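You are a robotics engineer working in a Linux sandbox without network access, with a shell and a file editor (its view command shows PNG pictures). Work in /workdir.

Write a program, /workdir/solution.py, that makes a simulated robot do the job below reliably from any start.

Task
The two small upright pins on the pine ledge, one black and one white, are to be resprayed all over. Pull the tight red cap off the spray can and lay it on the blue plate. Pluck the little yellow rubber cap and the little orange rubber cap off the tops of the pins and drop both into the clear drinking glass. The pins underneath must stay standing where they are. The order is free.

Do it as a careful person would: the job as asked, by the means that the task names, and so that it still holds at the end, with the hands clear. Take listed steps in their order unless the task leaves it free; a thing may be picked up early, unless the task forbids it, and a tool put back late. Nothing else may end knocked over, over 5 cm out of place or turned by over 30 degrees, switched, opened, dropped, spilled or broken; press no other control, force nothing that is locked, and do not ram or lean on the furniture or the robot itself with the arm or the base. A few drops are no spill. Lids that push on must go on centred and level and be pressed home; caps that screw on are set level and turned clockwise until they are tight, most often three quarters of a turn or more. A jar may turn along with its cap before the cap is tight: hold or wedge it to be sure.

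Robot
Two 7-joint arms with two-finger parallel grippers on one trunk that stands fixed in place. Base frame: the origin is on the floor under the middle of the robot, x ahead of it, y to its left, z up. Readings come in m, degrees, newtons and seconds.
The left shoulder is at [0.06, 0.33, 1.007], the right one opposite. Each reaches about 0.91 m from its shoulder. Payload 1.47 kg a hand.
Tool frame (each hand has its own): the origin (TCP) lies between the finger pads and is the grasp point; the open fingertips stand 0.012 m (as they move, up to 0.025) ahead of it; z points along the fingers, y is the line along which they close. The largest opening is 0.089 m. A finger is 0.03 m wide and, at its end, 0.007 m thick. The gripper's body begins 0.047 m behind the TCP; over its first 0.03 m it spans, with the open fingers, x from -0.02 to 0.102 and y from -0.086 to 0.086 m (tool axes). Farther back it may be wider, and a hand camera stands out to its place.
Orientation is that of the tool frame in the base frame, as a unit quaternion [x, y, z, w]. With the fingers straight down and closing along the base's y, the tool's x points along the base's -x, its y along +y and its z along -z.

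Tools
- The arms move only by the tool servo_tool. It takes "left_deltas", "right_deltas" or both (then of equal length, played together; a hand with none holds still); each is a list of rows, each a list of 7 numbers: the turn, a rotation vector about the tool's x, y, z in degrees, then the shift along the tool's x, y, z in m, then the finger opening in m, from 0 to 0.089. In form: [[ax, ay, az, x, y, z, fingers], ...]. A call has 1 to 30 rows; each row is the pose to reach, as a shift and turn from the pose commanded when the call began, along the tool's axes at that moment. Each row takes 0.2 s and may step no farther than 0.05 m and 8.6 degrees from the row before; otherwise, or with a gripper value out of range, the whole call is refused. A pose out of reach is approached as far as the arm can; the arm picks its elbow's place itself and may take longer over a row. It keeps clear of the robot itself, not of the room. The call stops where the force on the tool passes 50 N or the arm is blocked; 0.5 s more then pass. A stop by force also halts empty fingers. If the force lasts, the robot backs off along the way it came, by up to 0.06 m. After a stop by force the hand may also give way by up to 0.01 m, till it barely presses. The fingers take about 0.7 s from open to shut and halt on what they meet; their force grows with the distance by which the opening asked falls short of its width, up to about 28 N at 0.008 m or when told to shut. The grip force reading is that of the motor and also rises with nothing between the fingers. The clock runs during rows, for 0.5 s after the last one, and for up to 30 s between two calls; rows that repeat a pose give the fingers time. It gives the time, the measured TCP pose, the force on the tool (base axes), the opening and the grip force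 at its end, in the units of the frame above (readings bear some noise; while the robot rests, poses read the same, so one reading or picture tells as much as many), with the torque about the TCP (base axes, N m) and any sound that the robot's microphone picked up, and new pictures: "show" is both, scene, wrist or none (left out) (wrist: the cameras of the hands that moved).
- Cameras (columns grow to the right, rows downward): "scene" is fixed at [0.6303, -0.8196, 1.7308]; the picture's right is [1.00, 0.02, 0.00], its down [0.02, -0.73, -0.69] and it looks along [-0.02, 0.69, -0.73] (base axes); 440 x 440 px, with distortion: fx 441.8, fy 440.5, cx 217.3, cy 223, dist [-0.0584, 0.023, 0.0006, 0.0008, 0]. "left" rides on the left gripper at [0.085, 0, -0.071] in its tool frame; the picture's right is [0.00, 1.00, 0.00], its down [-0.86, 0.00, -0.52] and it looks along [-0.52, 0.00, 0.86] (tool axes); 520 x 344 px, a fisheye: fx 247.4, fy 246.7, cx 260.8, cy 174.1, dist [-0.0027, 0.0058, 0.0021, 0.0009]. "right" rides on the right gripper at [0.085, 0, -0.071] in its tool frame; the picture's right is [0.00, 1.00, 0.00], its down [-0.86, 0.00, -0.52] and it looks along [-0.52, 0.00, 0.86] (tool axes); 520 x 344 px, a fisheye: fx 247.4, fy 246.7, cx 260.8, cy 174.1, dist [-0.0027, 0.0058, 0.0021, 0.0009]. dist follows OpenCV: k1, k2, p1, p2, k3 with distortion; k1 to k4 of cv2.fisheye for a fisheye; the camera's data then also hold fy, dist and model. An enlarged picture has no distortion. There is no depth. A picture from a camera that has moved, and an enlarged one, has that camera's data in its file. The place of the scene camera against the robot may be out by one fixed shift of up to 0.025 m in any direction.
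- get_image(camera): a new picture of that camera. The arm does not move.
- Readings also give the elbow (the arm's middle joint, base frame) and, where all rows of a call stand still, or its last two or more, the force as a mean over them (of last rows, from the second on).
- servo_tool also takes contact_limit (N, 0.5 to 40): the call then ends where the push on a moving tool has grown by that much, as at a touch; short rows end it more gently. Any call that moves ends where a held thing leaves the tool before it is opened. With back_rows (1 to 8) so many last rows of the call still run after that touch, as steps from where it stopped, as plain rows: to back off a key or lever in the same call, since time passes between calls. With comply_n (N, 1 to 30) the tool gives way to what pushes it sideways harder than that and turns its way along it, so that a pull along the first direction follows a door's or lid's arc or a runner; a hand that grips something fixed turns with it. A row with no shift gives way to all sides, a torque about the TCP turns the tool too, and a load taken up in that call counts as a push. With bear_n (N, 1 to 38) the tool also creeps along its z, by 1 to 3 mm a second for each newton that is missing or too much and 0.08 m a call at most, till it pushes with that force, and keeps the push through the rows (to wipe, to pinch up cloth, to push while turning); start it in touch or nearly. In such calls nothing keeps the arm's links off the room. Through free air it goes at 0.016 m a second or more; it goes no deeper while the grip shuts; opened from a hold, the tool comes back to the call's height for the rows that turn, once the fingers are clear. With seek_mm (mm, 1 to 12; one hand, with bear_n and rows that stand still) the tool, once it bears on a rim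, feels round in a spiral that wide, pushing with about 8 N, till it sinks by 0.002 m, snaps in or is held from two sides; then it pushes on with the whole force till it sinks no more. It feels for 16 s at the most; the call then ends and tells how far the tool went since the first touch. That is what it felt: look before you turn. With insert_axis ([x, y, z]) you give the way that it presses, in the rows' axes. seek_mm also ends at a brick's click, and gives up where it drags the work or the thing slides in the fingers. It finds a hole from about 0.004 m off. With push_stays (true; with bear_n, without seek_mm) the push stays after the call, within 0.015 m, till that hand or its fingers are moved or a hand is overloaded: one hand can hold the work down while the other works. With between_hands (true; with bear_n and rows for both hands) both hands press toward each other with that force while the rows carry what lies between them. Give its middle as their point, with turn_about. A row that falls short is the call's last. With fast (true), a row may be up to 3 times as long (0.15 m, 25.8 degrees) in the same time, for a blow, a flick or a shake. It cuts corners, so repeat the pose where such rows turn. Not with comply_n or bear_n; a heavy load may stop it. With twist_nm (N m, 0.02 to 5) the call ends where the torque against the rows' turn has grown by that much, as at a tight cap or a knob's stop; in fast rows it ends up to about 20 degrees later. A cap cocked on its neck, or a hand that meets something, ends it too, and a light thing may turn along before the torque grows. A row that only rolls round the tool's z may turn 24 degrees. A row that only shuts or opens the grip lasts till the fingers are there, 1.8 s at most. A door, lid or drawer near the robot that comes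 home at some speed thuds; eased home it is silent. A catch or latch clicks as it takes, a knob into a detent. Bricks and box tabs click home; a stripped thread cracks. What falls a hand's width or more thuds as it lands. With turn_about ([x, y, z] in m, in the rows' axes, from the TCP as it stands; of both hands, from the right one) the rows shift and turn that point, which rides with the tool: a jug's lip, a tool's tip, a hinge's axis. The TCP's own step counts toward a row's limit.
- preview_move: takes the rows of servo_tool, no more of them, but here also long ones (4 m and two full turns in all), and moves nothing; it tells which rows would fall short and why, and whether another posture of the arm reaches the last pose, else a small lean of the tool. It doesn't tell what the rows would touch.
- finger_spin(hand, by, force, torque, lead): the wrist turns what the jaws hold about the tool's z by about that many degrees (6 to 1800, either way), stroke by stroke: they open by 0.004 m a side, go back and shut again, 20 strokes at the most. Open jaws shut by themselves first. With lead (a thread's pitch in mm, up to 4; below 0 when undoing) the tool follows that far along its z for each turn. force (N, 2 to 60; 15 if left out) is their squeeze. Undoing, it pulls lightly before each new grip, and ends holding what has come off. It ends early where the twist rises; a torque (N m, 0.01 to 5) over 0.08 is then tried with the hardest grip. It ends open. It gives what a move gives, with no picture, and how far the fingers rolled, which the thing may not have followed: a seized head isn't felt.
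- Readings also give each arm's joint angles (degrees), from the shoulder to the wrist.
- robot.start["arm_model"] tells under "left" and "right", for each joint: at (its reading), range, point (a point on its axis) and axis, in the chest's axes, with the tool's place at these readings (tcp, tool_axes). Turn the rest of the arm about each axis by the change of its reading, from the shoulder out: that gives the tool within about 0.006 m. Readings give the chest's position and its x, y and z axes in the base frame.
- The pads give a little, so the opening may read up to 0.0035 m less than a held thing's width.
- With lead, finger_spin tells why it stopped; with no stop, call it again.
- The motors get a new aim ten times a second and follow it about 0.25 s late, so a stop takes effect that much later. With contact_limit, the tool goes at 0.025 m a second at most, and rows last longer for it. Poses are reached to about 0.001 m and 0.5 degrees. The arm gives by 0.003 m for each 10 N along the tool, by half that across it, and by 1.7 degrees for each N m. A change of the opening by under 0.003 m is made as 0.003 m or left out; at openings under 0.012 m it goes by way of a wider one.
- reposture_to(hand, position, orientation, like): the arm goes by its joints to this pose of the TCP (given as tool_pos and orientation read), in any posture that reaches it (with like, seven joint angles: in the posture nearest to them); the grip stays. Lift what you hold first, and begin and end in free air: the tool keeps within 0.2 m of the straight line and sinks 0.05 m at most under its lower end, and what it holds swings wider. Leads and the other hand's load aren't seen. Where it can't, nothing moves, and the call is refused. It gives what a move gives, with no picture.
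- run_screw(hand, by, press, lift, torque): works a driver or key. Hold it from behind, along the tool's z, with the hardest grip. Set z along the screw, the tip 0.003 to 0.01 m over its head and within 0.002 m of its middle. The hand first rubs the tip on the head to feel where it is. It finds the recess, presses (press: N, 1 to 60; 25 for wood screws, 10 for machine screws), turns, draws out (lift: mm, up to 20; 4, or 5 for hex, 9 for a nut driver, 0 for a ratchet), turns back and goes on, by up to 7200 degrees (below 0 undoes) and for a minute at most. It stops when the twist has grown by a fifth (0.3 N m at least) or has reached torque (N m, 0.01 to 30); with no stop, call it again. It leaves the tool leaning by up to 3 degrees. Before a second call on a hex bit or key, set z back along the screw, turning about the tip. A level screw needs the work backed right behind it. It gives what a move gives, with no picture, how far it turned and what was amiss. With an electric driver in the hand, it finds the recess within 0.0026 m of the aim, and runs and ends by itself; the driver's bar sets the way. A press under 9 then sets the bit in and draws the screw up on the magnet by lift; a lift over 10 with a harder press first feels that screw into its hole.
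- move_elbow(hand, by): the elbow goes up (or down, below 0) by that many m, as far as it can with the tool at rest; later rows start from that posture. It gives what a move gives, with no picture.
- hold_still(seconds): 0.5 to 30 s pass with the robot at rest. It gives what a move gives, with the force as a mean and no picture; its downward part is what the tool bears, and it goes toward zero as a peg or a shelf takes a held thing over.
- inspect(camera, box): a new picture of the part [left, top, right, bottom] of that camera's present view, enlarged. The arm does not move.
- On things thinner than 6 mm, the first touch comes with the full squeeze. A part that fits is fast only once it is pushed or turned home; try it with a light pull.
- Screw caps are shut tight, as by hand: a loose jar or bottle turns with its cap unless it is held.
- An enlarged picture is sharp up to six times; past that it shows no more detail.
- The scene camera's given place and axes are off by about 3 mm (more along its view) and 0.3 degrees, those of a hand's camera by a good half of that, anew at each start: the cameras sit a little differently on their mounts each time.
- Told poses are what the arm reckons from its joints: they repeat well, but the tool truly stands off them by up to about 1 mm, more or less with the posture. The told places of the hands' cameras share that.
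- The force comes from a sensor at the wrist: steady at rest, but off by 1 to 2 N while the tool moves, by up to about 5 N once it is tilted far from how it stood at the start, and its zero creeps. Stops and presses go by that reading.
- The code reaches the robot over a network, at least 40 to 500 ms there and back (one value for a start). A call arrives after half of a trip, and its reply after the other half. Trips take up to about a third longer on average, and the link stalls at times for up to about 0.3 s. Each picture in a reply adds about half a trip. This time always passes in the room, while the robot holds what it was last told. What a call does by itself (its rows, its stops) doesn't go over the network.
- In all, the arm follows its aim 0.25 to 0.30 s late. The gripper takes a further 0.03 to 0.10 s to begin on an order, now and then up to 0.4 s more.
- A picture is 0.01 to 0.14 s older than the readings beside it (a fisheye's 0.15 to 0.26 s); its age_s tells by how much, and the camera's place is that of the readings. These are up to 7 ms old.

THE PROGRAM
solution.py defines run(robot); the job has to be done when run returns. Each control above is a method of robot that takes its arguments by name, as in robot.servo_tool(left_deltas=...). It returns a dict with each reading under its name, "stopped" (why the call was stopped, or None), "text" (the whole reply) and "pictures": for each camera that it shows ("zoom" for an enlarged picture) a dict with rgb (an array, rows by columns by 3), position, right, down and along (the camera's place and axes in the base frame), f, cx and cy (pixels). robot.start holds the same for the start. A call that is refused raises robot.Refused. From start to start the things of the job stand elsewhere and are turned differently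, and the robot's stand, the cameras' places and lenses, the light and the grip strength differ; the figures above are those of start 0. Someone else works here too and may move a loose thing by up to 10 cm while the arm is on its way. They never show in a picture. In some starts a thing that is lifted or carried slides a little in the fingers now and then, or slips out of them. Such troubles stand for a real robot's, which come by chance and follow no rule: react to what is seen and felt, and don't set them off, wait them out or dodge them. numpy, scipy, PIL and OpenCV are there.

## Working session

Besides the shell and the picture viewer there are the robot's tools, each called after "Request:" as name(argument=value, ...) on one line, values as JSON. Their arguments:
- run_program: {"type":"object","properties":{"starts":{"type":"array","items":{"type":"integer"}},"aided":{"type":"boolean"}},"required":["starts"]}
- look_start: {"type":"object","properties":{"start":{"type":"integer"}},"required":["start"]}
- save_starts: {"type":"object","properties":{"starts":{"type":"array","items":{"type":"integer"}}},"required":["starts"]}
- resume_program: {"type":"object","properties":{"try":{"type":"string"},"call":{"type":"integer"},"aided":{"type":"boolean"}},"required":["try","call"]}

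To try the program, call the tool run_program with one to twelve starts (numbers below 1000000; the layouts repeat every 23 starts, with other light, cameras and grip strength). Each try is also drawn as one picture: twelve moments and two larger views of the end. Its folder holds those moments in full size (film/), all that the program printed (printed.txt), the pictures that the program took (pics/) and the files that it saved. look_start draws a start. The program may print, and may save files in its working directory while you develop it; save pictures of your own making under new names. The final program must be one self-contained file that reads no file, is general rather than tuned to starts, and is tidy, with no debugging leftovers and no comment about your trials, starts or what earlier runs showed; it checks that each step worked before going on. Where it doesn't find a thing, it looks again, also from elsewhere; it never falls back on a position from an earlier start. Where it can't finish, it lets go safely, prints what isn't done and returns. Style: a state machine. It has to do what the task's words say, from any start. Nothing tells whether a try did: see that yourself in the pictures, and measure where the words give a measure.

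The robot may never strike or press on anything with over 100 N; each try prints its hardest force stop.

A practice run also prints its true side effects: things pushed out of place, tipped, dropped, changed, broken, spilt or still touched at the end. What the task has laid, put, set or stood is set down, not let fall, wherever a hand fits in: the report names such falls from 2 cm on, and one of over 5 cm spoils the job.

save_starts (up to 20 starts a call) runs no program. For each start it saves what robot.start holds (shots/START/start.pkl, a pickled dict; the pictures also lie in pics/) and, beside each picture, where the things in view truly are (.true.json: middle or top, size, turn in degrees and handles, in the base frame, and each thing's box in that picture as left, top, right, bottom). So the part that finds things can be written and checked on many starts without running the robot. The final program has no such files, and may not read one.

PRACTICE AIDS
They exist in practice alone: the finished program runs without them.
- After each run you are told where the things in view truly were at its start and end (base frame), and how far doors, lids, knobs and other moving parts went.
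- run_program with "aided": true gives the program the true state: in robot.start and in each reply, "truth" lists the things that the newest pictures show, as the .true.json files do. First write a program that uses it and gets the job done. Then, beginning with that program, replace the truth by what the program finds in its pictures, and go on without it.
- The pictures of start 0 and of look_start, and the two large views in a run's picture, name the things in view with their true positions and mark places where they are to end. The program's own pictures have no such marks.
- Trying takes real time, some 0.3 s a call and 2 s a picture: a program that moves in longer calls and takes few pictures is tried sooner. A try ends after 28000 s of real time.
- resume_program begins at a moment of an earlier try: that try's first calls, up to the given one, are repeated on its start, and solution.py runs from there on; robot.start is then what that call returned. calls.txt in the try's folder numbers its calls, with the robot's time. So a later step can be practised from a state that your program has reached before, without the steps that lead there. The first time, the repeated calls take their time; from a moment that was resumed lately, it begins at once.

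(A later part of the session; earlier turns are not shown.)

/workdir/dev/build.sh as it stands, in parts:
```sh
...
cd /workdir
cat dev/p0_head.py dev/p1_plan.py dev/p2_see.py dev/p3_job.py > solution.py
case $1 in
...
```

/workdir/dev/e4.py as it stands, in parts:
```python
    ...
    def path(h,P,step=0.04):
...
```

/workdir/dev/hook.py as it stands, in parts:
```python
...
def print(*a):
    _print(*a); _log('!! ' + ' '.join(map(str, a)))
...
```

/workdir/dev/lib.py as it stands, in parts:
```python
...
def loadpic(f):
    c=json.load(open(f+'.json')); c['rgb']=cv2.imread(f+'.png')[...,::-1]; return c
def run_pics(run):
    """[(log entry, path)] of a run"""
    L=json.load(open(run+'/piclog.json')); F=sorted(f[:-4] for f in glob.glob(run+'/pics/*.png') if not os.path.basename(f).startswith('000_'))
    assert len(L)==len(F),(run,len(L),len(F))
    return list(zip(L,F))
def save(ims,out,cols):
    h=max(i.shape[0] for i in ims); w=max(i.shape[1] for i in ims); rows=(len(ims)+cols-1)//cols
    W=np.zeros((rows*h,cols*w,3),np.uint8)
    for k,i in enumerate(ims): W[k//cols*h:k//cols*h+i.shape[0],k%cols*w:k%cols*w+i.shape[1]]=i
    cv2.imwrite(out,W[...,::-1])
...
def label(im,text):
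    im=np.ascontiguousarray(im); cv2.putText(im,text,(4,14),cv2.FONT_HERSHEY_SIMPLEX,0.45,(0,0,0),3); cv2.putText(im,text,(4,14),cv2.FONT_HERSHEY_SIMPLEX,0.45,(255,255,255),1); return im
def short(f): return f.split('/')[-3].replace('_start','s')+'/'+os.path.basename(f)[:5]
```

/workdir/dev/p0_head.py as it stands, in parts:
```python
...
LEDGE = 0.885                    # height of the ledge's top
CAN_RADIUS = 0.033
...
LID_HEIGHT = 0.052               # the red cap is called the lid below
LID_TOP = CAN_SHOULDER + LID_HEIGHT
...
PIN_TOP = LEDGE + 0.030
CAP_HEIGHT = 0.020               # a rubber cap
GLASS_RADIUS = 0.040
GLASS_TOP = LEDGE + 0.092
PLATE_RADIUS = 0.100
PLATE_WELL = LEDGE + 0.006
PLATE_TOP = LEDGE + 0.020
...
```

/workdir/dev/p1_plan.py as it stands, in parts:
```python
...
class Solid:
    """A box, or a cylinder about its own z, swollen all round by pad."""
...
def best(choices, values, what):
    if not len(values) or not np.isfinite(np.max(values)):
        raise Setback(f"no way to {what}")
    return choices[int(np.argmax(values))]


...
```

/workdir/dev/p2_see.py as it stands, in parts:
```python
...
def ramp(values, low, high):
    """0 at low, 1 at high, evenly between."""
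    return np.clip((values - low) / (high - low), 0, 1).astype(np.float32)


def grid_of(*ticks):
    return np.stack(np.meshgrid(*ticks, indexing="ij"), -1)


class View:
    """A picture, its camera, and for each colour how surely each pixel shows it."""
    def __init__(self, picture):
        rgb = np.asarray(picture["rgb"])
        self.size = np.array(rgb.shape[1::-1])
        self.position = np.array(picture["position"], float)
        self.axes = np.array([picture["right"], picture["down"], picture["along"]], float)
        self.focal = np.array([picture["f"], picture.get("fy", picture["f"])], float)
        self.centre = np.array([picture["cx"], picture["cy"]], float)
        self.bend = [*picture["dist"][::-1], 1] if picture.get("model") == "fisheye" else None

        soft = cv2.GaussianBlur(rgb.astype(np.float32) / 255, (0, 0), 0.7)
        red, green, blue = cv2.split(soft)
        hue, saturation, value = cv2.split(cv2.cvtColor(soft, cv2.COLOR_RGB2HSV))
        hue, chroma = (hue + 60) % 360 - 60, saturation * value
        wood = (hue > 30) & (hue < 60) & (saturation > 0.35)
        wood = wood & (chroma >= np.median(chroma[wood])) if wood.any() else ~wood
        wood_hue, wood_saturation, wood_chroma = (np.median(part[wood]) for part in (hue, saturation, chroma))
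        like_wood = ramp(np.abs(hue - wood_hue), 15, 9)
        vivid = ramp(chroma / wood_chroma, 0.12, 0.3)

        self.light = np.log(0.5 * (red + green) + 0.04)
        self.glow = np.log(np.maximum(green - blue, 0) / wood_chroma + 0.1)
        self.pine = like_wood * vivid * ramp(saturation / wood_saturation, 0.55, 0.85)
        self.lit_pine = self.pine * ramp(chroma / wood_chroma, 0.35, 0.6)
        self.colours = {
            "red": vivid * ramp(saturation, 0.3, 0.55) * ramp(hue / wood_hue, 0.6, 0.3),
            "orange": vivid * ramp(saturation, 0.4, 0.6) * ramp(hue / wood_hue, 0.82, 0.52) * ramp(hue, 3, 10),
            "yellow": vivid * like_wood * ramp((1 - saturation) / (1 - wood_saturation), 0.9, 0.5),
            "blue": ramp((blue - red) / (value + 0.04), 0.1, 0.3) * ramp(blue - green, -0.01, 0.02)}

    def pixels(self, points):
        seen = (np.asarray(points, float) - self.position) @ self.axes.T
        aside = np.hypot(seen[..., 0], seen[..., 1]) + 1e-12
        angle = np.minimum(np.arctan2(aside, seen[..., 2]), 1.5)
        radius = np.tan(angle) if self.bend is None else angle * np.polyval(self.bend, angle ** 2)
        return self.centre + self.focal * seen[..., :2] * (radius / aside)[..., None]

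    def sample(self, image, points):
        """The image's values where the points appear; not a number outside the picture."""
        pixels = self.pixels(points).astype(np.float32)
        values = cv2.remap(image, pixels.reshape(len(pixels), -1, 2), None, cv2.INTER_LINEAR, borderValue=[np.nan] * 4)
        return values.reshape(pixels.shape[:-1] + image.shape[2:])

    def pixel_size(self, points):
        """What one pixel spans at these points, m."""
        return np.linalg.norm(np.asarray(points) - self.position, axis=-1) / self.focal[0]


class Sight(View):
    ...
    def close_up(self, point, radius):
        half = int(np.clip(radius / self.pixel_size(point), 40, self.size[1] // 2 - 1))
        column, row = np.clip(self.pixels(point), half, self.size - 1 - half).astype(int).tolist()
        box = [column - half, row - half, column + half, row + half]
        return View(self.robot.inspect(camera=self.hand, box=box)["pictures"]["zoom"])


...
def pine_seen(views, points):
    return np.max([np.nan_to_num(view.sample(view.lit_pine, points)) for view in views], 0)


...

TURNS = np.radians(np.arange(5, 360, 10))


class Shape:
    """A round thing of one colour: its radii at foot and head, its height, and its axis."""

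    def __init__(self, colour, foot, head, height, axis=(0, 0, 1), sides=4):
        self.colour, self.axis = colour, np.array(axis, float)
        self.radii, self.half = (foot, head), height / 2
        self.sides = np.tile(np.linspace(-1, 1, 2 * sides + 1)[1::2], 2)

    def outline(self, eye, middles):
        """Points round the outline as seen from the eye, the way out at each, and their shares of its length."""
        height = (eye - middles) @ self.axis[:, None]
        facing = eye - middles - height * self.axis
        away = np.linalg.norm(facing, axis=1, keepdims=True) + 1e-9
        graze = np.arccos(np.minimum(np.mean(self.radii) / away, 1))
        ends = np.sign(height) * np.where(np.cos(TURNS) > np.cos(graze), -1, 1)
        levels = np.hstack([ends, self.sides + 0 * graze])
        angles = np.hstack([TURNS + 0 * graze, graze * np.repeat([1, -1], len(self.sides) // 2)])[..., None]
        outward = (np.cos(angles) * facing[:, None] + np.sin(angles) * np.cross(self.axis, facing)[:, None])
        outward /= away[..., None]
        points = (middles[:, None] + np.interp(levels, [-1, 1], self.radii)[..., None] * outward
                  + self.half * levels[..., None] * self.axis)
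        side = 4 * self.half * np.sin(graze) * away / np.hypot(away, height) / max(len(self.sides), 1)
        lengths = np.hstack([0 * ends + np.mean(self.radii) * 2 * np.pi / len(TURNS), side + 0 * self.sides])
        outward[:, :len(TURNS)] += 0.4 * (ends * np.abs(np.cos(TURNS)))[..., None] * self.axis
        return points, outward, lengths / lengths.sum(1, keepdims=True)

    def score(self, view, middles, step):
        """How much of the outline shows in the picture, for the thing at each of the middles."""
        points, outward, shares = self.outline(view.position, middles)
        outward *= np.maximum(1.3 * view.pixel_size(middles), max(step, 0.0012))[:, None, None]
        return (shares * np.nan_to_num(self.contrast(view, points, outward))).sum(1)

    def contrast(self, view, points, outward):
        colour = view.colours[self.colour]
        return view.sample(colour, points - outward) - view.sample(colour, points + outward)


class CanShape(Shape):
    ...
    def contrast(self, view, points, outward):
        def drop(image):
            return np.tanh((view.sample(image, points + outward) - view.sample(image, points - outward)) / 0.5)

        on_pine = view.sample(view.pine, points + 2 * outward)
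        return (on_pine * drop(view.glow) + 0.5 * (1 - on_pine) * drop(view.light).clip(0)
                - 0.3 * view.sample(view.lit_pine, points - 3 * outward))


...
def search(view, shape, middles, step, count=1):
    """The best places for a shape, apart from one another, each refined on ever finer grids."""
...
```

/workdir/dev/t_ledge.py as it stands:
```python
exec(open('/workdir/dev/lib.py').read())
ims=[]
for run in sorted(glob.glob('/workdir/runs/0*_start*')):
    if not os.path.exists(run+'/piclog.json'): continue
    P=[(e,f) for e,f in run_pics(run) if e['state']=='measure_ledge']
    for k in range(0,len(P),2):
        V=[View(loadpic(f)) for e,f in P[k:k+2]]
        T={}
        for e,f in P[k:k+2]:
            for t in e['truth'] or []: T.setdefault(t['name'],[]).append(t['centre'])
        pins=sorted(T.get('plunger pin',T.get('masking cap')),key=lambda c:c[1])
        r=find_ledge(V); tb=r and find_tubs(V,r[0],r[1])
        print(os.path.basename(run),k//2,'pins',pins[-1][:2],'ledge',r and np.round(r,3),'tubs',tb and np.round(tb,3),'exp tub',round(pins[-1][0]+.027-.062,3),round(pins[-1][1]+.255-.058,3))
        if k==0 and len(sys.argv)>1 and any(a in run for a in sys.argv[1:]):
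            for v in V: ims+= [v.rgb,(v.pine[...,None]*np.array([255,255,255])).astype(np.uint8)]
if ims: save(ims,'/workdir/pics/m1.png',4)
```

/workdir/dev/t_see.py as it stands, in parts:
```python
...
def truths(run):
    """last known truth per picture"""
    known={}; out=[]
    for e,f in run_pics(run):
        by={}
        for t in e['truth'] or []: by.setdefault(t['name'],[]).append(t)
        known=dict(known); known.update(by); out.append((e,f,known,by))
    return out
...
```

View /workdir/pics/m1.png

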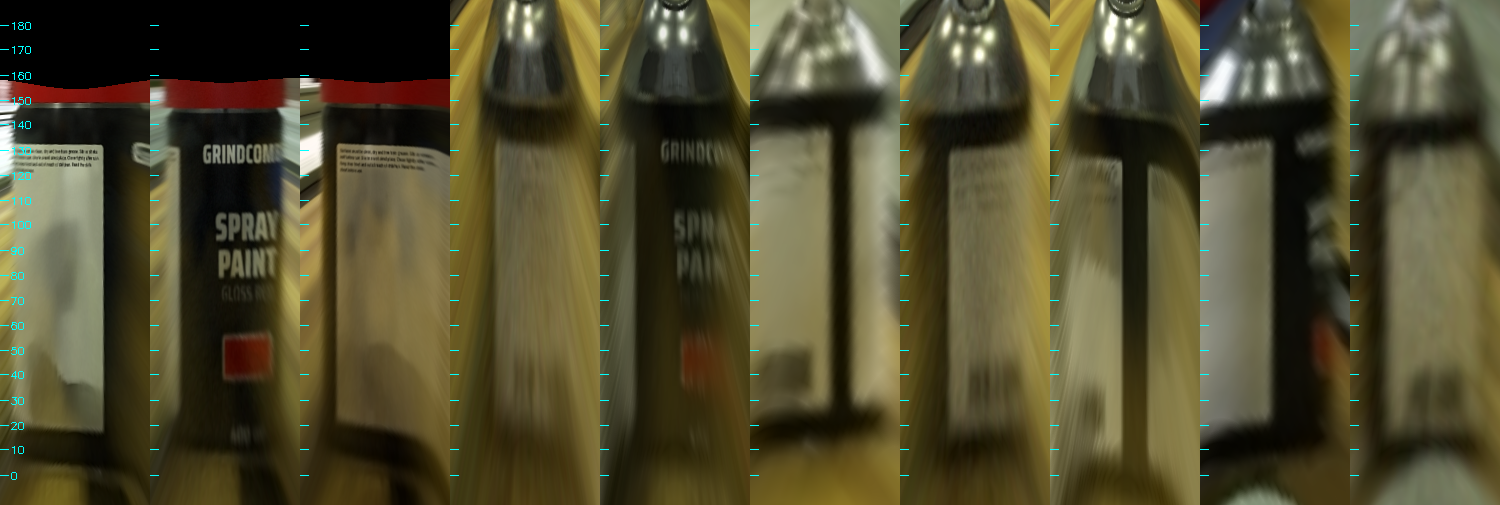

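```bash
cd /workdir; cat > dev/t_can.py <<'E'
__name__='x'
exec(open('/workdir/dev/t_see.py').read())
D=[]
for run in sorted(glob.glob('/workdir/runs/0*_start*')):
    if not os.path.exists(run+'/piclog.json'): continue
    last=None
    for e,f,known,by in truths(run):
        if e['kind']=='zoom' or 'spray can' not in by or 'lid' not in known: continue
        capped=known['lid'][0]['centre'][2]>1.05
        key=(e['state'],tuple(np.round(e['position'],2)),str(by['spray can']))
        if key==last: continue
        last=key
        if e['state']=='hold_can' or (not capped and e['state'] in('survey','carry_can')):
            c=np.array(by['spray can'][0]['centre']); c[2]=LEDGE+0.0755
            v=View(loadpic(f)); soft=cv2.GaussianBlur(loadpic(f)['rgb'].astype(np.float32)/255,(0,0),0.7); v.tones=np.log(soft+0.05)
            v.wl=np.median(v.light[v.lit_pine>0.8]); D.append((e['state'],short(f),v,c))
class C(Shape):
    def __init__(s,**k): super().__init__(None,0.032,0.032,0.141,sides=10); s.__dict__.update(k)
    def score(s,view,middles,step):
        points,outward,shares=s.outline(view.position,middles)
        outward*=np.maximum(1.5*view.pixel_size(middles),max(step,s.m))[:,None,None]
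        if s.mode=='edge': e=np.tanh(np.linalg.norm(view.sample(view.tones,points-outward)-view.sample(view.tones,points+outward),axis=-1)/s.k)
        elif s.mode=='light': e=np.tanh(np.abs(view.sample(view.light,points+outward)-view.sample(view.light,points-outward))/s.k)
        elif s.mode=='signed': e=np.tanh((view.sample(view.light,points+outward)-view.sample(view.light,points-outward))/s.k).clip(0)
        if not s.top: shares=shares*(points[...,2]<middles[:,2:]+s.half-1e-6); shares/=shares.sum(1,keepdims=True)+1e-9
        edges=(shares*np.nan_to_num(e)).sum(1)
        d=(view.position-middles)[:,:2]; a=np.arctan2(d[:,1],d[:,0])[:,None]+np.radians(np.linspace(-45,45,7))
        def ring(z,r=0.032): return view.sample(view.light,np.stack([middles[:,:1]+r*np.cos(a),middles[:,1:2]+r*np.sin(a),LEDGE+z+0*a],-1))
        up=np.nan_to_num(ramp(view.wl-ring(0.1395),0.2,0.9)).mean(1)
        lo=np.nan_to_num(ramp(ring(0,0.040)-ring(0.012),0.0,s.lo)).mean(1)
        return edges*up*(s.w+(1-s.w)*lo)
def ev(shape):
    out={}
    for st,name,v,c in D:
        r=np.arange(-0.12,0.12,0.005)+0.002; G=c+grid_of(r,r,[0]).reshape(-1,3)
        F=search(v,shape,G,0.005)[0]; B=search(v,shape,G[np.linalg.norm(G-c,axis=1)>0.06],0.005)[0]
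        d=(c-v.position)[:2]; d/=np.linalg.norm(d); er=(F.middle-c)[:2]*1000
        out.setdefault(st,[]).append((F.score,B.score*(np.linalg.norm(B.middle-c)>0.045),er@d,er@[-d[1],d[0]],name))
    s=''
    for st,R in out.items():
        A=np.array([r[:4] for r in R]); ok=np.hypot(A[:,2],A[:,3])<12
        s+=f'\n   {st:9s} {ok.sum()}/{len(A)} s={np.percentile(A[ok,0],[0,10,50]).round(2)} far={np.percentile(A[:,1],[90,100]).round(2)} b={A[ok,2:].mean(0).round(1)} sd={A[ok,2:].std(0).round(1)} {R[A[:,0].argmin()][4]} {R[A[:,1].argmax()][4]} {[r[4] for r,o in zip(R,ok) if not o][:3]}'
    return s
for k in eval(sys.argv[1]):
    base=dict(mode='edge',k=0.4,m=0.002,top=False,w=0.3,lo=0.4); base.update(k); print(k,ev(C(**base)),flush=True)
E
(python3 dev/t_can.py "[{},dict(top=True),dict(mode='light',k=.25)]" > pics/a.txt 2>&1 &  python3 dev/t_can.py "[dict(mode='signed',k=.25),dict(w=0),dict(w=1)]" > pics/b.txt 2>&1; wait); cat pics/a.txt pics/b.txt
```

```text
{} 
   hold_can  46/46 s=[0.79 0.83 0.9 ] far=[0.45 0.49] b=[0.4 0.1] sd=[3.3 2. ] 009s105/057_l 009s102/077_l []
   survey    86/88 s=[0.49 0.78 0.89] far=[0.39 0.59] b=[-0.8  0.1] sd=[2.9 2. ] 011s103/129_r 009s102/134_l ['011s103/129_r', '011s103/178_r']
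   carry_can 14/20 s=[0.58 0.8  0.85] far=[0.52 0.76] b=[-0.8  0. ] sd=[1.2 1. ] 009s103/150_l 009s106/118_l ['009s103/122_l', '009s103/150_l', '009s103/179_l']
{'top': True} 
   hold_can  46/46 s=[0.66 0.69 0.75] far=[0.4  0.44] b=[-0.7 -0.2] sd=[1.9 1.7] 009s101/096_l 009s106/073_l []
   survey    87/88 s=[0.52 0.78 0.86] far=[0.38 0.52] b=[0.3 0.2] sd=[3.7 2. ] 011s103/129_r 009s102/134_l ['011s103/129_r']
   carry_can 14/20 s=[0.6  0.75 0.81] far=[0.45 0.47] b=[-0.7  0.2] sd=[1.3 1. ] 009s103/150_l 009s103/122_l ['009s103/122_l', '009s103/150_l', '009s103/179_l']
{'mode': 'light', 'k': 0.25} 
   hold_can  41/46 s=[0.71 0.76 0.85] far=[0.43 0.47] b=[ 1.5 -0. ] sd=[4.1 2.2] 011s110/145_l 011s110/161_l ['011s108/105_l', '011s108/140_l', '011s108/176_l']
   survey    86/88 s=[0.44 0.63 0.79] far=[0.38 0.56] b=[-0.3  0.2] sd=[3.5 1.9] 009s103/109_r 009s102/136_r ['009s103/109_r', '011s103/129_r']
   carry_can 12/20 s=[0.72 0.73 0.81] far=[0.5  0.76] b=[-1.1  0. ] sd=[1.5 1.1] 009s106/121_l 009s106/118_l ['009s103/122_l', '009s103/150_l', '009s103/179_l']
{'mode': 'signed', 'k': 0.25} 
   hold_can  40/46 s=[0.44 0.63 0.83] far=[0.33 0.39] b=[2.5 0.2] sd=[4.6 3.3] 009s104/075_l 011s110/145_l ['009s102/077_l', '009s104/075_l', '011s108/105_l']
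   survey    84/88 s=[0.41 0.5  0.7 ] far=[0.28 0.5 ] b=[-0.5  0.8] sd=[4.1 2.5] 009s104/106_r 009s102/136_r ['009s103/109_r', '009s104/106_r', '011s103/129_r']
   carry_can 10/20 s=[0.46 0.57 0.67] far=[0.46 0.76] b=[-1.  -0.1] sd=[1.5 1.4] 009s104/119_l 009s106/118_l ['009s103/122_l', '009s103/150_l', '009s103/179_l']
{'w': 0} 
   hold_can  46/46 s=[0.78 0.83 0.9 ] far=[0.43 0.47] b=[0.5 0.1] sd=[3.3 2. ] 009s101/096_l 011s110/161_l []
   survey    85/88 s=[0.4  0.79 0.89] far=[0.31 0.57] b=[-0.8  0.1] sd=[2.9 2. ] 009s102/112_l 009s102/136_r ['009s104/106_r', '011s103/129_r', '011s103/178_r']
   carry_can 12/20 s=[0.77 0.81 0.87] far=[0.5  0.69] b=[-0.9  0.1] sd=[1.1 1. ] 009s106/121_l 009s106/118_l ['009s103/122_l', '009s103/150_l', '009s103/179_l']
{'w': 1} 
   hold_can  41/46 s=[0.81 0.86 0.95] far=[0.63 0.67] b=[2.9 0.1] sd=[4.1 1.9] 008s0/070_l 009s106/073_l ['008s0/070_l', '008s0/072_l', '011s108/140_l']
   survey    86/88 s=[0.73 0.82 0.89] far=[0.6  0.75] b=[-0.5  0.3] sd=[3.4 2. ] 009s103/109_r 009s104/113_r ['009s103/109_r', '011s103/178_r']
   carry_can 20/20 s=[0.8  0.81 0.88] far=[0.65 0.93] b=[2.  0.1] sd=[2.3 1.4] 009s103/179_l 009s106/118_l []
```

```bash
cd /workdir; python3 - <<'E'
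s=open('dev/t_can.py').read()
s=s.replace("        return edges*up*(s.w+(1-s.w)*lo)","""        w=s.w
        if s.adapt: w=1-(1-s.w)*ramp(np.linalg.norm(d,axis=1)/(view.position[2]-LEDGE),0.4,0.7)
        if s.pale: up=up*(0.5+0.5*np.nan_to_num(ramp(view.sample(view.light,middles+[0,0,0.0975])[:,0]-ring(0.1395).mean(1),0.3,1.0),nan=1))
        return edges*up*(w+(1-w)*lo)""").replace("base=dict(mode='edge',k=0.4,m=0.002,top=False","base=dict(adapt=0,pale=0,mode='edge',k=0.4,m=0.002,top=True").replace("middles+[0,0,0.0975])","(middles+[0,0,0.0975])[:,None])")
open('dev/t_can.py','w').write(s)
E
(python3 dev/t_can.py "[dict(w=.6),dict(adapt=1),dict(adapt=1,k=.6)]" > pics/a.txt 2>&1 &  python3 dev/t_can.py "[dict(adapt=1,pale=1),dict(w=.7,pale=1),dict(w=1,pale=1)]" > pics/b.txt 2>&1; wait); cat pics/a.txt pics/b.txt
```

```text
{'w': 0.6} 
   hold_can  46/46 s=[0.67 0.7  0.75] far=[0.42 0.49] b=[-0.8 -0. ] sd=[1.6 1.6] 009s105/057_l 009s106/075_l []
   survey    88/88 s=[0.61 0.77 0.86] far=[0.44 0.55] b=[0.4 0.2] sd=[3.7 2. ] 009s103/109_r 009s102/134_l []
   carry_can 20/20 s=[0.64 0.67 0.78] far=[0.45 0.47] b=[-0.4  0.1] sd=[1.3 0.9] 011s103/148_l 009s103/122_l []
{'adapt': 1} 
   hold_can  46/46 s=[0.67 0.71 0.75] far=[0.47 0.54] b=[-0.5 -0. ] sd=[1.7 1.6] 009s105/057_l 009s102/074_l []
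   survey    88/88 s=[0.53 0.8  0.86] far=[0.4  0.55] b=[0.5 0.2] sd=[3.7 2. ] 009s102/112_l 009s106/108_r []
   carry_can 20/20 s=[0.76 0.78 0.82] far=[0.54 0.58] b=[ 0.6 -0. ] sd=[1.7 1.1] 009s103/122_l 009s103/205_l []
{'adapt': 1, 'k': 0.6} 
   hold_can  46/46 s=[0.6  0.63 0.68] far=[0.39 0.45] b=[-0.4 -0.3] sd=[1.9 1.8] 009s105/057_l 009s102/074_l []
   survey    88/88 s=[0.48 0.68 0.76] far=[0.33 0.46] b=[0.4 0.1] sd=[3.5 1.8] 009s103/198_l 009s106/108_r []
   carry_can 20/20 s=[0.64 0.66 0.72] far=[0.47 0.51] b=[ 0.7 -0.1] sd=[1.8 0.8] 009s103/122_l 009s103/205_l []
{'adapt': 1, 'pale': 1} 
   hold_can  46/46 s=[0.67 0.71 0.75] far=[0.45 0.54] b=[-0.5 -0. ] sd=[1.7 1.6] 009s105/057_l 009s102/074_l []
   survey    88/88 s=[0.53 0.8  0.86] far=[0.32 0.47] b=[0.5 0.2] sd=[3.7 2. ] 009s102/112_l 009s106/108_r []
   carry_can 20/20 s=[0.76 0.78 0.82] far=[0.54 0.58] b=[ 0.6 -0. ] sd=[1.7 1.1] 009s103/122_l 009s103/205_l []
{'w': 0.7, 'pale': 1} 
   hold_can  46/46 s=[0.68 0.7  0.75] far=[0.43 0.53] b=[-0.8 -0. ] sd=[1.6 1.6] 009s105/057_l 009s106/075_l []
   survey    88/88 s=[0.64 0.77 0.86] far=[0.41 0.48] b=[0.4 0.2] sd=[3.7 2. ] 009s103/109_r 009s102/116_r []
   carry_can 20/20 s=[0.66 0.69 0.79] far=[0.44 0.45] b=[-0.3  0.1] sd=[1.3 0.9] 011s103/148_l 009s103/122_l []
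{'w': 1, 'pale': 1} 
   hold_can  45/46 s=[0.69 0.73 0.77] far=[0.53 0.62] b=[1.2 0.1] sd=[3.3 1.8] 008s0/072_l 009s106/075_l ['008s0/072_l']
   survey    87/88 s=[0.76 0.8  0.86] far=[0.47 0.61] b=[1.  0.3] sd=[4.1 2. ] 009s103/198_l 009s102/116_r ['011s103/168_r']
   carry_can 20/20 s=[0.76 0.79 0.82] far=[0.54 0.58] b=[ 1.4 -0.1] sd=[2.3 1. ] 009s103/122_l 009s103/205_l []
```

```bash
cd /workdir; cp -r dev dev_bak1; python3 - <<'E'
s=open('dev/p2_see.py').read()
a=s.index('TURNS = ')
s=s[:a]+'''TURNS = np.radians(np.arange(5, 360, 10))


def rings(middles, radius, turns):
    """Points at these turns on a level circle about each of the middles."""
    return middles[:, None] + radius * np.stack([np.cos(turns), np.sin(turns), 0 * turns], -1)


class Shape:
    """A round thing of one colour: its radii at foot and head, its height, and its axis."""

    def __init__(self, colour, foot, head, height, axis=(0, 0, 1), sides=4):
        self.colour, self.axis = colour, np.array(axis, float)
        self.radii, self.half = (foot, head), height / 2
        self.sides = np.tile(np.linspace(-1, 1, 2 * sides + 1)[1::2], 2)

    def outline(self, eye, middles):
        """Points round the outline as seen from the eye, the way out at each, and their shares of its length."""
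        height = (eye - middles) @ self.axis[:, None]
        facing = eye - middles - height * self.axis
        away = np.linalg.norm(facing, axis=1, keepdims=True) + 1e-9
        graze = np.arccos(np.minimum(np.mean(self.radii) / away, 1))
        ends = np.sign(height) * np.where(np.cos(TURNS) > np.cos(graze), -1, 1)
        levels = np.hstack([ends, self.sides + 0 * graze])
        angles = np.hstack([TURNS + 0 * graze, graze * np.repeat([1, -1], len(self.sides) // 2)])[..., None]
        outward = np.cos(angles) * facing[:, None] + np.sin(angles) * np.cross(self.axis, facing)[:, None]
        outward /= away[..., None]
        points = (middles[:, None] + np.interp(levels, [-1, 1], self.radii)[..., None] * outward
                  + self.half * levels[..., None] * self.axis)
        side = 4 * self.half * np.sin(graze) * away / np.hypot(away, height) / max(len(self.sides), 1)
        lengths = np.hstack([0 * ends + np.mean(self.radii) * 2 * np.pi / len(TURNS), side + 0 * self.sides])
        outward[:, :len(TURNS)] += 0.4 * (ends * np.abs(np.cos(TURNS)))[..., None] * self.axis
        return points, outward, lengths / lengths.sum(1, keepdims=True)

    def step_across(self, view, image, middles, least):
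        """The image's values just within the outline less those just outside, and their shares of its length."""
        points, outward, shares = self.outline(view.position, middles)
        outward *= np.maximum(1.4 * view.pixel_size(middles), least)[:, None, None]
        return np.nan_to_num(view.sample(image, points - outward) - view.sample(image, points + outward)), shares

    def score(self, view, middles, step):
        """How well the picture fits the thing at each of the middles, which lie step apart; 1 at best."""
        contrast, shares = self.step_across(view, view.colours[self.colour], middles, max(step, 0.0012))
        return (shares * contrast).sum(1)


class CanShape(Shape):
    """The glossy can has no colour of its own. It shows by its edges and its two black bands."""

    def score(self, view, middles, step):
        contrast, shares = self.step_across(view, view.tones, middles, max(step, 0.002))
        edges = (shares * np.tanh(np.linalg.norm(contrast, axis=-1) / 0.4)).sum(1)
        facing = view.position - middles
        turns = np.arctan2(facing[:, 1:2], facing[:, :1]) + np.radians(np.linspace(-45, 45, 7))
        upper, lower, before = (
            view.sample(view.light, rings(middles * [1, 1, 0] + [0, 0, LEDGE + height], radius, turns))
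            for radius, height in ((0.032, 0.1395), (0.032, 0.012), (0.040, 0)))
        upper_band = np.nan_to_num(ramp(upper, -0.2, -0.9)).mean(1)
        lower_band = np.nan_to_num(ramp(before - lower, 0, 0.4)).mean(1)
        return edges * upper_band * (0.6 + 0.4 * lower_band)


class RimShape(Shape):
    """The glass shows by its rim, a thin dark ring."""

    def score(self, view, middles, step):
        margin = np.maximum(2.2 * view.pixel_size(middles), 0.0035)[:, None, None]
        within, on, outside = (view.sample(view.light, rings(middles, self.radii[0] + grow, TURNS))
                               for grow in (-margin, 0, margin))
        return np.tanh(np.nan_to_num(np.minimum(within, outside) - on) / 0.2).clip(-0.3).mean(1)


PLATE = Shape("blue", 0.098, 0.098, 0.001, sides=0)
CAN = CanShape(None, 0.032, 0.032, 0.141, sides=10)
RIM = RimShape(None, 0.039, 0.039, 0)
LID = Shape("red", 0.032, 0.031, 0.051)
LYING_LIDS = [Shape("red", 0.032, 0.032, 0.051, (np.cos(turn), np.sin(turn), 0))
              for turn in np.radians(range(0, 180, 15))]
CAPS = {colour: Shape(colour, 0.0118, 0.0088, 0.019, sides=2) for colour in ("orange", "yellow", "yellow in glass")}
PIN_FOOT = Shape("bare", 0.011, 0.011, 0.004, sides=0)

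MOVED_AT_MOST = 0.13             # how far from its last place a thing is sought
Find = collections.namedtuple("Find", "score middle")


def about(middle, reach, step):
    """A level grid of points round a middle."""
    ticks = np.arange(-round(reach / step), round(reach / step) + 1) * step
    return middle + grid_of(ticks, ticks, [0]).reshape(-1, 3)


def search(view, shape, middles, step, count=1):
    """The best places for a shape, apart from one another, each refined on ever finer grids."""
    parts = np.array_split(middles, len(middles) // 4000 + 1)
    scores = np.concatenate([shape.score(view, part, step) for part in parts])
    finds = []
    for _ in range(count):
        middle, fine = middles[scores.argmax()], step
        scores[np.linalg.norm(middles - middle, axis=1) < 0.025] = -1
        while fine > 0.0004:
            fine /= 3
            near = about(middle, 4 * fine, fine)
            values = shape.score(view, near, fine)
            middle = near[values.argmax()]
        finds.append(Find(values.max(), middle))
    return sorted(finds, key=lambda find: -find.score)


class Look:
    """One look through a hand's camera, which brings the room up to date."""

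    def __init__(self, sight, room):
        self.sight, self.room = sight, room

    def finds(self, thing):
        """Seek a thing and note its place; tells whether it was found."""
        if thing.endswith("cap"):
            return self.finds_cap(thing.split()[0])
        if thing == "lid" and not self.room.capped:
            return self.finds_lid()
        thing = "can" if thing == "lid" else thing
        find = getattr(self, thing)()
        if find:
            setattr(self.room, thing, find.middle[:2])
        return find is not None

    def glance_at(self, thing):
        """Note the place of a bystander, if it shows plainly and is near or has been moved."""
        find = self.glass(enlarge=False) if thing == "glass" else getattr(self, thing)()
        if find and find.score > {"can": 0.6, "plate": 0.45, "glass": 0.4}[thing]:
            moved = np.linalg.norm(find.middle[:2] - getattr(self.room, thing)) > 0.02
            if moved or np.linalg.norm(find.middle - self.sight.position) < 0.35:
                setattr(self.room, thing, find.middle[:2])

    def seek(self, shape, height, step, near, count=1):
        """Search the ledge for a shape whose middle is at that height; only near a place, if one is given."""
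        room = self.room
        middles = grid_of(np.arange(room.front, room.back, step), np.arange(room.end, 0.45, step), [height])
        middles = middles.reshape(-1, 3)
        if near is not None:
            distances = np.linalg.norm(middles[:, :2] - near[:2], axis=1)
            middles = middles[distances <= distances.min() + MOVED_AT_MOST]
        return search(self.sight, shape, middles, step, count)

    def closer(self, shape, find, radius):
        """A view that shows a find in detail, and the find as it is there."""
        if self.sight.pixel_size(find.middle) < 0.001:
            return self.sight, find
        view = self.sight.close_up(find.middle, radius)
        return view, search(view, shape, about(find.middle, 0.012, 0.001), 0.001)[0]

    def plate(self):
        find = self.seek(PLATE, PLATE_TOP - 0.001, 0.012, self.room.plate)[0]
        return find if find.score > 0.3 else None

    def can(self):
        if self.room.capped:
            find = self.seek(LID, LID_TOP - LID_HEIGHT / 2, 0.006, self.room.can)[0]
            if find.score > 0.45:
                return find
        if self.room.can is None:
            return None
        find = self.seek(CAN, LEDGE + 0.0755, 0.005, self.room.can)[0]
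        return find if find.score > 0.52 else None

    def glass(self, enlarge=True):
        for find in self.seek(RIM, GLASS_TOP - 0.001, 0.003, self.room.glass, 3):
            if enlarge and find.score > 0.06:
                _, find = self.closer(RIM, find, 0.08)
            if find.score > 0.33:
                return find
        return None

    def finds_lid(self):
        """The lid may stand or lie, or have fallen back onto the can."""
        room = self.room
        near = None if room.lid is None else room.lid.centre
        find, shape = self.seek(LID, PLATE_WELL + LID_HEIGHT / 2, 0.006, near)[0], LID
        middle = find.middle
        if room.plate is None or np.linalg.norm(middle[:2] - room.plate) > PLATE_RADIUS:
            find = search(self.sight, LID, about(middle - [0, 0, PLATE_WELL - LEDGE], 0.02, 0.004), 0.004)[0]
        for lying in LYING_LIDS:
            middles = about(find.middle * [1, 1, 0] + [0, 0, middle[2] + 0.002], 0.03, 0.004)
            other = search(self.sight, lying, middles, 0.004)[0]
            if other.score > find.score + 0.05 * (shape is LID):
                find, shape = other, lying
        if room.can is not None:
            on_can = search(self.sight, LID, about([*room.can, LID_TOP - LID_HEIGHT / 2], 0.012, 0.004), 0.004)[0]
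            if on_can.score > max(find.score, 0.4):
                room.capped, room.lid = True, None
                return True
        if find.score < 0.4:
            return False
        axes = Rotation.align_vectors([shape.axis], [[0, 0, 1]])[0].as_matrix()
        room.lid = Solid(find.middle, [CAN_RADIUS, CAN_RADIUS, LID_HEIGHT / 2], axes, cylinder=True)
        return True

    def finds_cap(self, colour):
        """A rubber cap may be on its pin, lie loose, or be in the glass."""
        room, shape = self.room, CAPS[colour]
        for on_pin, height in ((True, PIN_TOP), (False, LEDGE)):
            for find in self.seek(shape, height + CAP_HEIGHT / 2, 0.003, room.caps.get(colour), 2):
                if find.score < 0.3 or self.through_glass(find.middle):
                    continue
                view, find = self.closer(shape, find, 0.04)
                if find.score > (0.45 if on_pin else 0.35) and (not on_pin or self.pin_under(view, colour, find)):
                    room.caps[colour] = find.middle
                    room.in_glass.discard(colour)
                    if on_pin:
                        room.pins[colour] = find.middle[:2]
                    return True
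        if colour in room.caps or colour not in room.pins or room.glass is None:
            return False
        floor = np.array([*room.glass, GLASS_FLOOR + CAP_HEIGHT / 2])
        shape = CAPS["yellow in glass" if colour == "yellow" else colour]
        if search(self.sight.close_up(floor, 0.06), shape, about(floor, 0.024, 0.003), 0.003)[0].score > 0.25:
            room.in_glass.add(colour)
        return colour in room.in_glass

    def through_glass(self, middle):
        """Whether what appears at that place might as well be at the bottom of the glass."""
        if self.room.glass is None:
            return False
        ray = middle - self.sight.position
        floor = self.sight.position + ray * (GLASS_FLOOR + CAP_HEIGHT / 2 - self.sight.position[2]) / ray[2]
        return np.linalg.norm(floor[:2] - self.room.glass) < GLASS_RADIUS - 0.002

    def pin_under(self, view, colour, find):
        if np.linalg.norm(find.middle[:2] - self.room.pins.get(colour, np.inf)) < 0.008:
            return True
        foot = find.middle * [1, 1, 0] + [0, 0, LEDGE + 0.002]
        return search(view, PIN_FOOT, about(foot, 0.002, 0.001), 0.001)[0].score > 0.3


'''
s=s.replace('''        self.light = np.log(0.5 * (red + green) + 0.04)
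        self.glow = np.log(np.maximum(green - blue, 0) / wood_chroma + 0.1)
        self.pine = like_wood * vivid * ramp(saturation / wood_saturation, 0.55, 0.85)
        self.lit_pine = self.pine * ramp(chroma / wood_chroma, 0.35, 0.6)
''','''        paleness = (1 - saturation) / (1 - wood_saturation)

        self.tones = np.log(soft + 0.05)
        self.light = np.log(0.5 * (red + green) + 0.04)
        self.light -= np.median(self.light[wood])
        self.pine = like_wood * ramp(saturation / wood_saturation, 0.6, 0.9) * ramp(chroma / wood_chroma, 0.35, 0.6)
''').replace('''        vivid = ramp(chroma / wood_chroma, 0.12, 0.3)

''','''        vivid = ramp(chroma / wood_chroma, 0.12, 0.3)
''').replace('''            "yellow": vivid * like_wood * ramp((1 - saturation) / (1 - wood_saturation), 0.9, 0.5),
''','''            "yellow": vivid * like_wood * ramp(paleness, 0.9, 0.5),
            "yellow in glass": vivid * like_wood * ramp(paleness, 1.5, 1.0),
            "bare": 1 - self.pine,
''').replace('view.lit_pine','view.pine')
open('dev/p2_see.py','w').write(s)
s=open('dev/p0_head.py').read()
s=s.replace("GLASS_TOP = LEDGE + 0.092\n","GLASS_FLOOR = LEDGE + 0.012\nGLASS_TOP = LEDGE + 0.092\n")
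open('dev/p0_head.py','w').write(s)
E
cat > dev/t_obs.py <<'E'
exec(open('/workdir/dev/lib.py').read())
def truths(run):
    known={}; out=[]
    for e,f in run_pics(run):
        by={}
        for t in e['truth'] or []: by.setdefault(t['name'],[]).append(t)
        known=dict(known); known.update(by); out.append((e,f,known,by))
    return out
if __name__=='__main__':
  # zoom pictures: in-glass scores and pin foot scores
  R=collections.defaultdict(list)
  for run in sorted(glob.glob('/workdir/runs/0*_start*')):
    if not os.path.exists(run+'/piclog.json'): continue
    ys=None; n=collections.Counter()
    for e,f,known,by in truths(run):
        caps=[np.array(t['centre']) for t in known.get('masking cap',[])]
        if ys is None and len(caps)==2: ys=sorted(c[1] for c in caps)
        if e['kind']!='zoom' or 'tumbler' not in known: continue
        g=np.array(known['tumbler'][0]['centre']); floor=np.array([*g[:2],0.907])
        k=sum(np.linalg.norm(c[:2]-g[:2])<0.04 for c in caps); 
        v=View(loadpic(f)); p=v.pixels(floor)
        if (p>100).all() and (p<480).all():
            n[k]+=1
            if n[k]>2: continue
            s=[search(v,CAPS[c],about(floor,0.024,0.003),0.003)[0].score for c in('orange','yellow in glass')]
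            R[f'in glass {k}'].append((short(f),*np.round(s,2)))
            R['rim'].append((short(f),round(search(v,RIM,about(floor+[0,0,0.069],0.012,0.001),0.001)[0].score,2)))
        for c in caps:
            p=v.pixels(c)
            if c[2]>0.92 and (np.abs(p-260)<60).all():
                col='orange' if abs(c[1]-ys[0])<0.01 else 'yellow'
                F=search(v,CAPS[col],about(c,0.012,0.001),0.001)[0]
                R['cap '+col].append((short(f),round(F.score,2),round(search(v,PIN_FOOT,about(F.middle*[1,1,0]+[0,0,LEDGE+0.002],0.002,0.001),0.001)[0].score,2)))
  for k,v in R.items():
    A=np.array([x[1:] for x in v],float); print(k,len(v),'min',A.min(0),[v[i][0] for i in A.argmin(0)],'med',np.median(A,0),'max',A.max(0),[v[i][0] for i in A.argmax(0)])
E
python3 dev/t_obs.py; python3 dev/t_ledge.py | cut -c1-150 | grep -v ' [12] pins'
```

```text
cap yellow 35 min [0.81 0.64] ['011s101/031_z', '011s108/056_z'] med [0.91 0.73] max [0.98 0.94] ['009s106/013_z', '011s109/079_z']
in glass 0 15 min [0.   0.06] ['009s101/024_z', '009s102/014_z'] med [0.  0.2] max [0.27 0.24] ['009s102/014_z', '009s103/014_z']
rim 51 min [0.5] ['009s102/014_z'] med [0.96] max [1.] ['009s103/014_z']
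in glass 1 14 min [0.47 0.12] ['011s107/058_z', '009s105/034_z'] med [0.655 0.215] max [0.95 0.3 ] ['011s101/056_z', '009s106/035_z']
in glass 2 22 min [0.5  0.25] ['009s105/052_z', '011s101/117_z'] med [0.635 0.495] max [0.85 0.77] ['011s101/079_z', '009s103/052_z']
008_start0 0 pins [0.72, -0.126] ledge [ 0.65   0.994 -0.476] tubs [0.682 0.814 0.068] exp tub 0.685 0.071
009_start101 0 pins [0.57, 0.028] ledge [ 0.506  0.838 -0.38 ] tubs [0.522 0.67  0.216] exp tub 0.535 0.225
009_start102 0 pins [0.72, -0.19] ledge [ 0.646  0.998 -0.536] tubs [0.678 0.814 0.004] exp tub 0.685 0.007
009_start103 0 pins [0.72, -0.06] ledge [ 0.65   0.994 -0.532] tubs [0.678 0.814 0.136] exp tub 0.685 0.137
009_start104 0 pins [0.77, -0.074] ledge [ 0.694  1.042 -0.536] tubs [0.726 0.866 0.12 ] exp tub 0.735 0.123
009_start105 0 pins [0.72, -0.143] ledge [ 0.646  0.99  -0.536] tubs [0.678 0.814 0.048] exp tub 0.685 0.054
009_start106 0 pins [0.72, 0.003] ledge [ 0.646  0.99  -0.484] tubs [0.678 0.818 0.192] exp tub 0.685 0.2
011_start101 0 pins [0.57, 0.028] ledge [ 0.506  0.838 -0.38 ] tubs [0.526 0.67  0.216] exp tub 0.535 0.225
011_start103 0 pins [0.72, -0.06] ledge [ 0.65   0.998 -0.532] tubs [0.678 0.814 0.144] exp tub 0.685 0.137
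011_start107 0 pins [0.67, -0.146] ledge [ 0.598  0.946 -0.488] tubs [0.634 0.766 0.056] exp tub 0.635 0.051
011_start108 0 pins [0.72, -0.114] ledge None tubs None exp tub 0.685 0.083
011_start109 0 pins [0.57, 0.108] ledge [ 0.506  0.842 -0.372] tubs [0.526 0.666 0.304] exp tub 0.535 0.305
011_start110 0 pins [0.72, -0.156] ledge [ 0.65   1.002 -0.536] tubs [0.686 0.818 0.052] exp tub 0.685 0.041
```

```bash
cd /workdir; cat > dev/t_ing.py <<'E'
__name__='x'
exec(open('/workdir/dev/t_obs.py').read())
ims=[]
for run in sorted(glob.glob('/workdir/runs/0*_start*')):
    if not os.path.exists(run+'/piclog.json'): continue
    for e,f,known,by in truths(run):
        caps=[np.array(t['centre']) for t in known.get('masking cap',[])]
        if e['kind']!='zoom' or 'tumbler' not in known: continue
        g=np.array(known['tumbler'][0]['centre']); floor=np.array([*g[:2],0.907])
        k=sum(np.linalg.norm(c[:2]-g[:2])<0.04 for c in caps)
        v=View(loadpic(f)); p=v.pixels(floor)
        if k==2 and (p>100).all() and (p<480).all():
            p=np.clip(p,90,430).astype(int); sl=np.s_[p[1]-90:p[1]+90,p[0]-90:p[0]+90]
            ims+=[label(loadpic(f)['rgb'][sl],short(f)),np.repeat((v.colours['yellow in glass'][sl]*255).astype(np.uint8)[...,None],3,2)]; print([c.round(3).tolist() for c in caps-floor]); break
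save(ims,'/workdir/pics/m1.png',8)
E
python3 dev/t_ing.py
```

```text
[[0.015, 0.012, 0.0], [-0.019, -0.005, 0.0]]
[[-0.007, -0.014, 0.0], [0.004, 0.009, 0.0]]
[[-0.002, -0.014, 0.0], [0.017, 0.005, 0.0]]
[[0.001, -0.006, 0.0], [0.013, 0.016, 0.0]]
[[0.008, -0.017, 0.0], [-0.018, -0.004, 0.0]]
[[-0.016, -0.015, 0.001], [0.019, 0.011, 0.0]]
[[-0.016, -0.004, 0.0], [0.011, 0.004, 0.0]]
[[0.003, -0.016, 0.0], [0.003, 0.01, 0.0]]
[[0.015, 0.002, 0.0], [-0.02, -0.002, 0.0]]
[[-0.001, -0.02, 0.0], [-0.014, 0.01, 0.0]]
[[0.014, -0.005, 0.0], [-0.009, 0.0, 0.0]]
```

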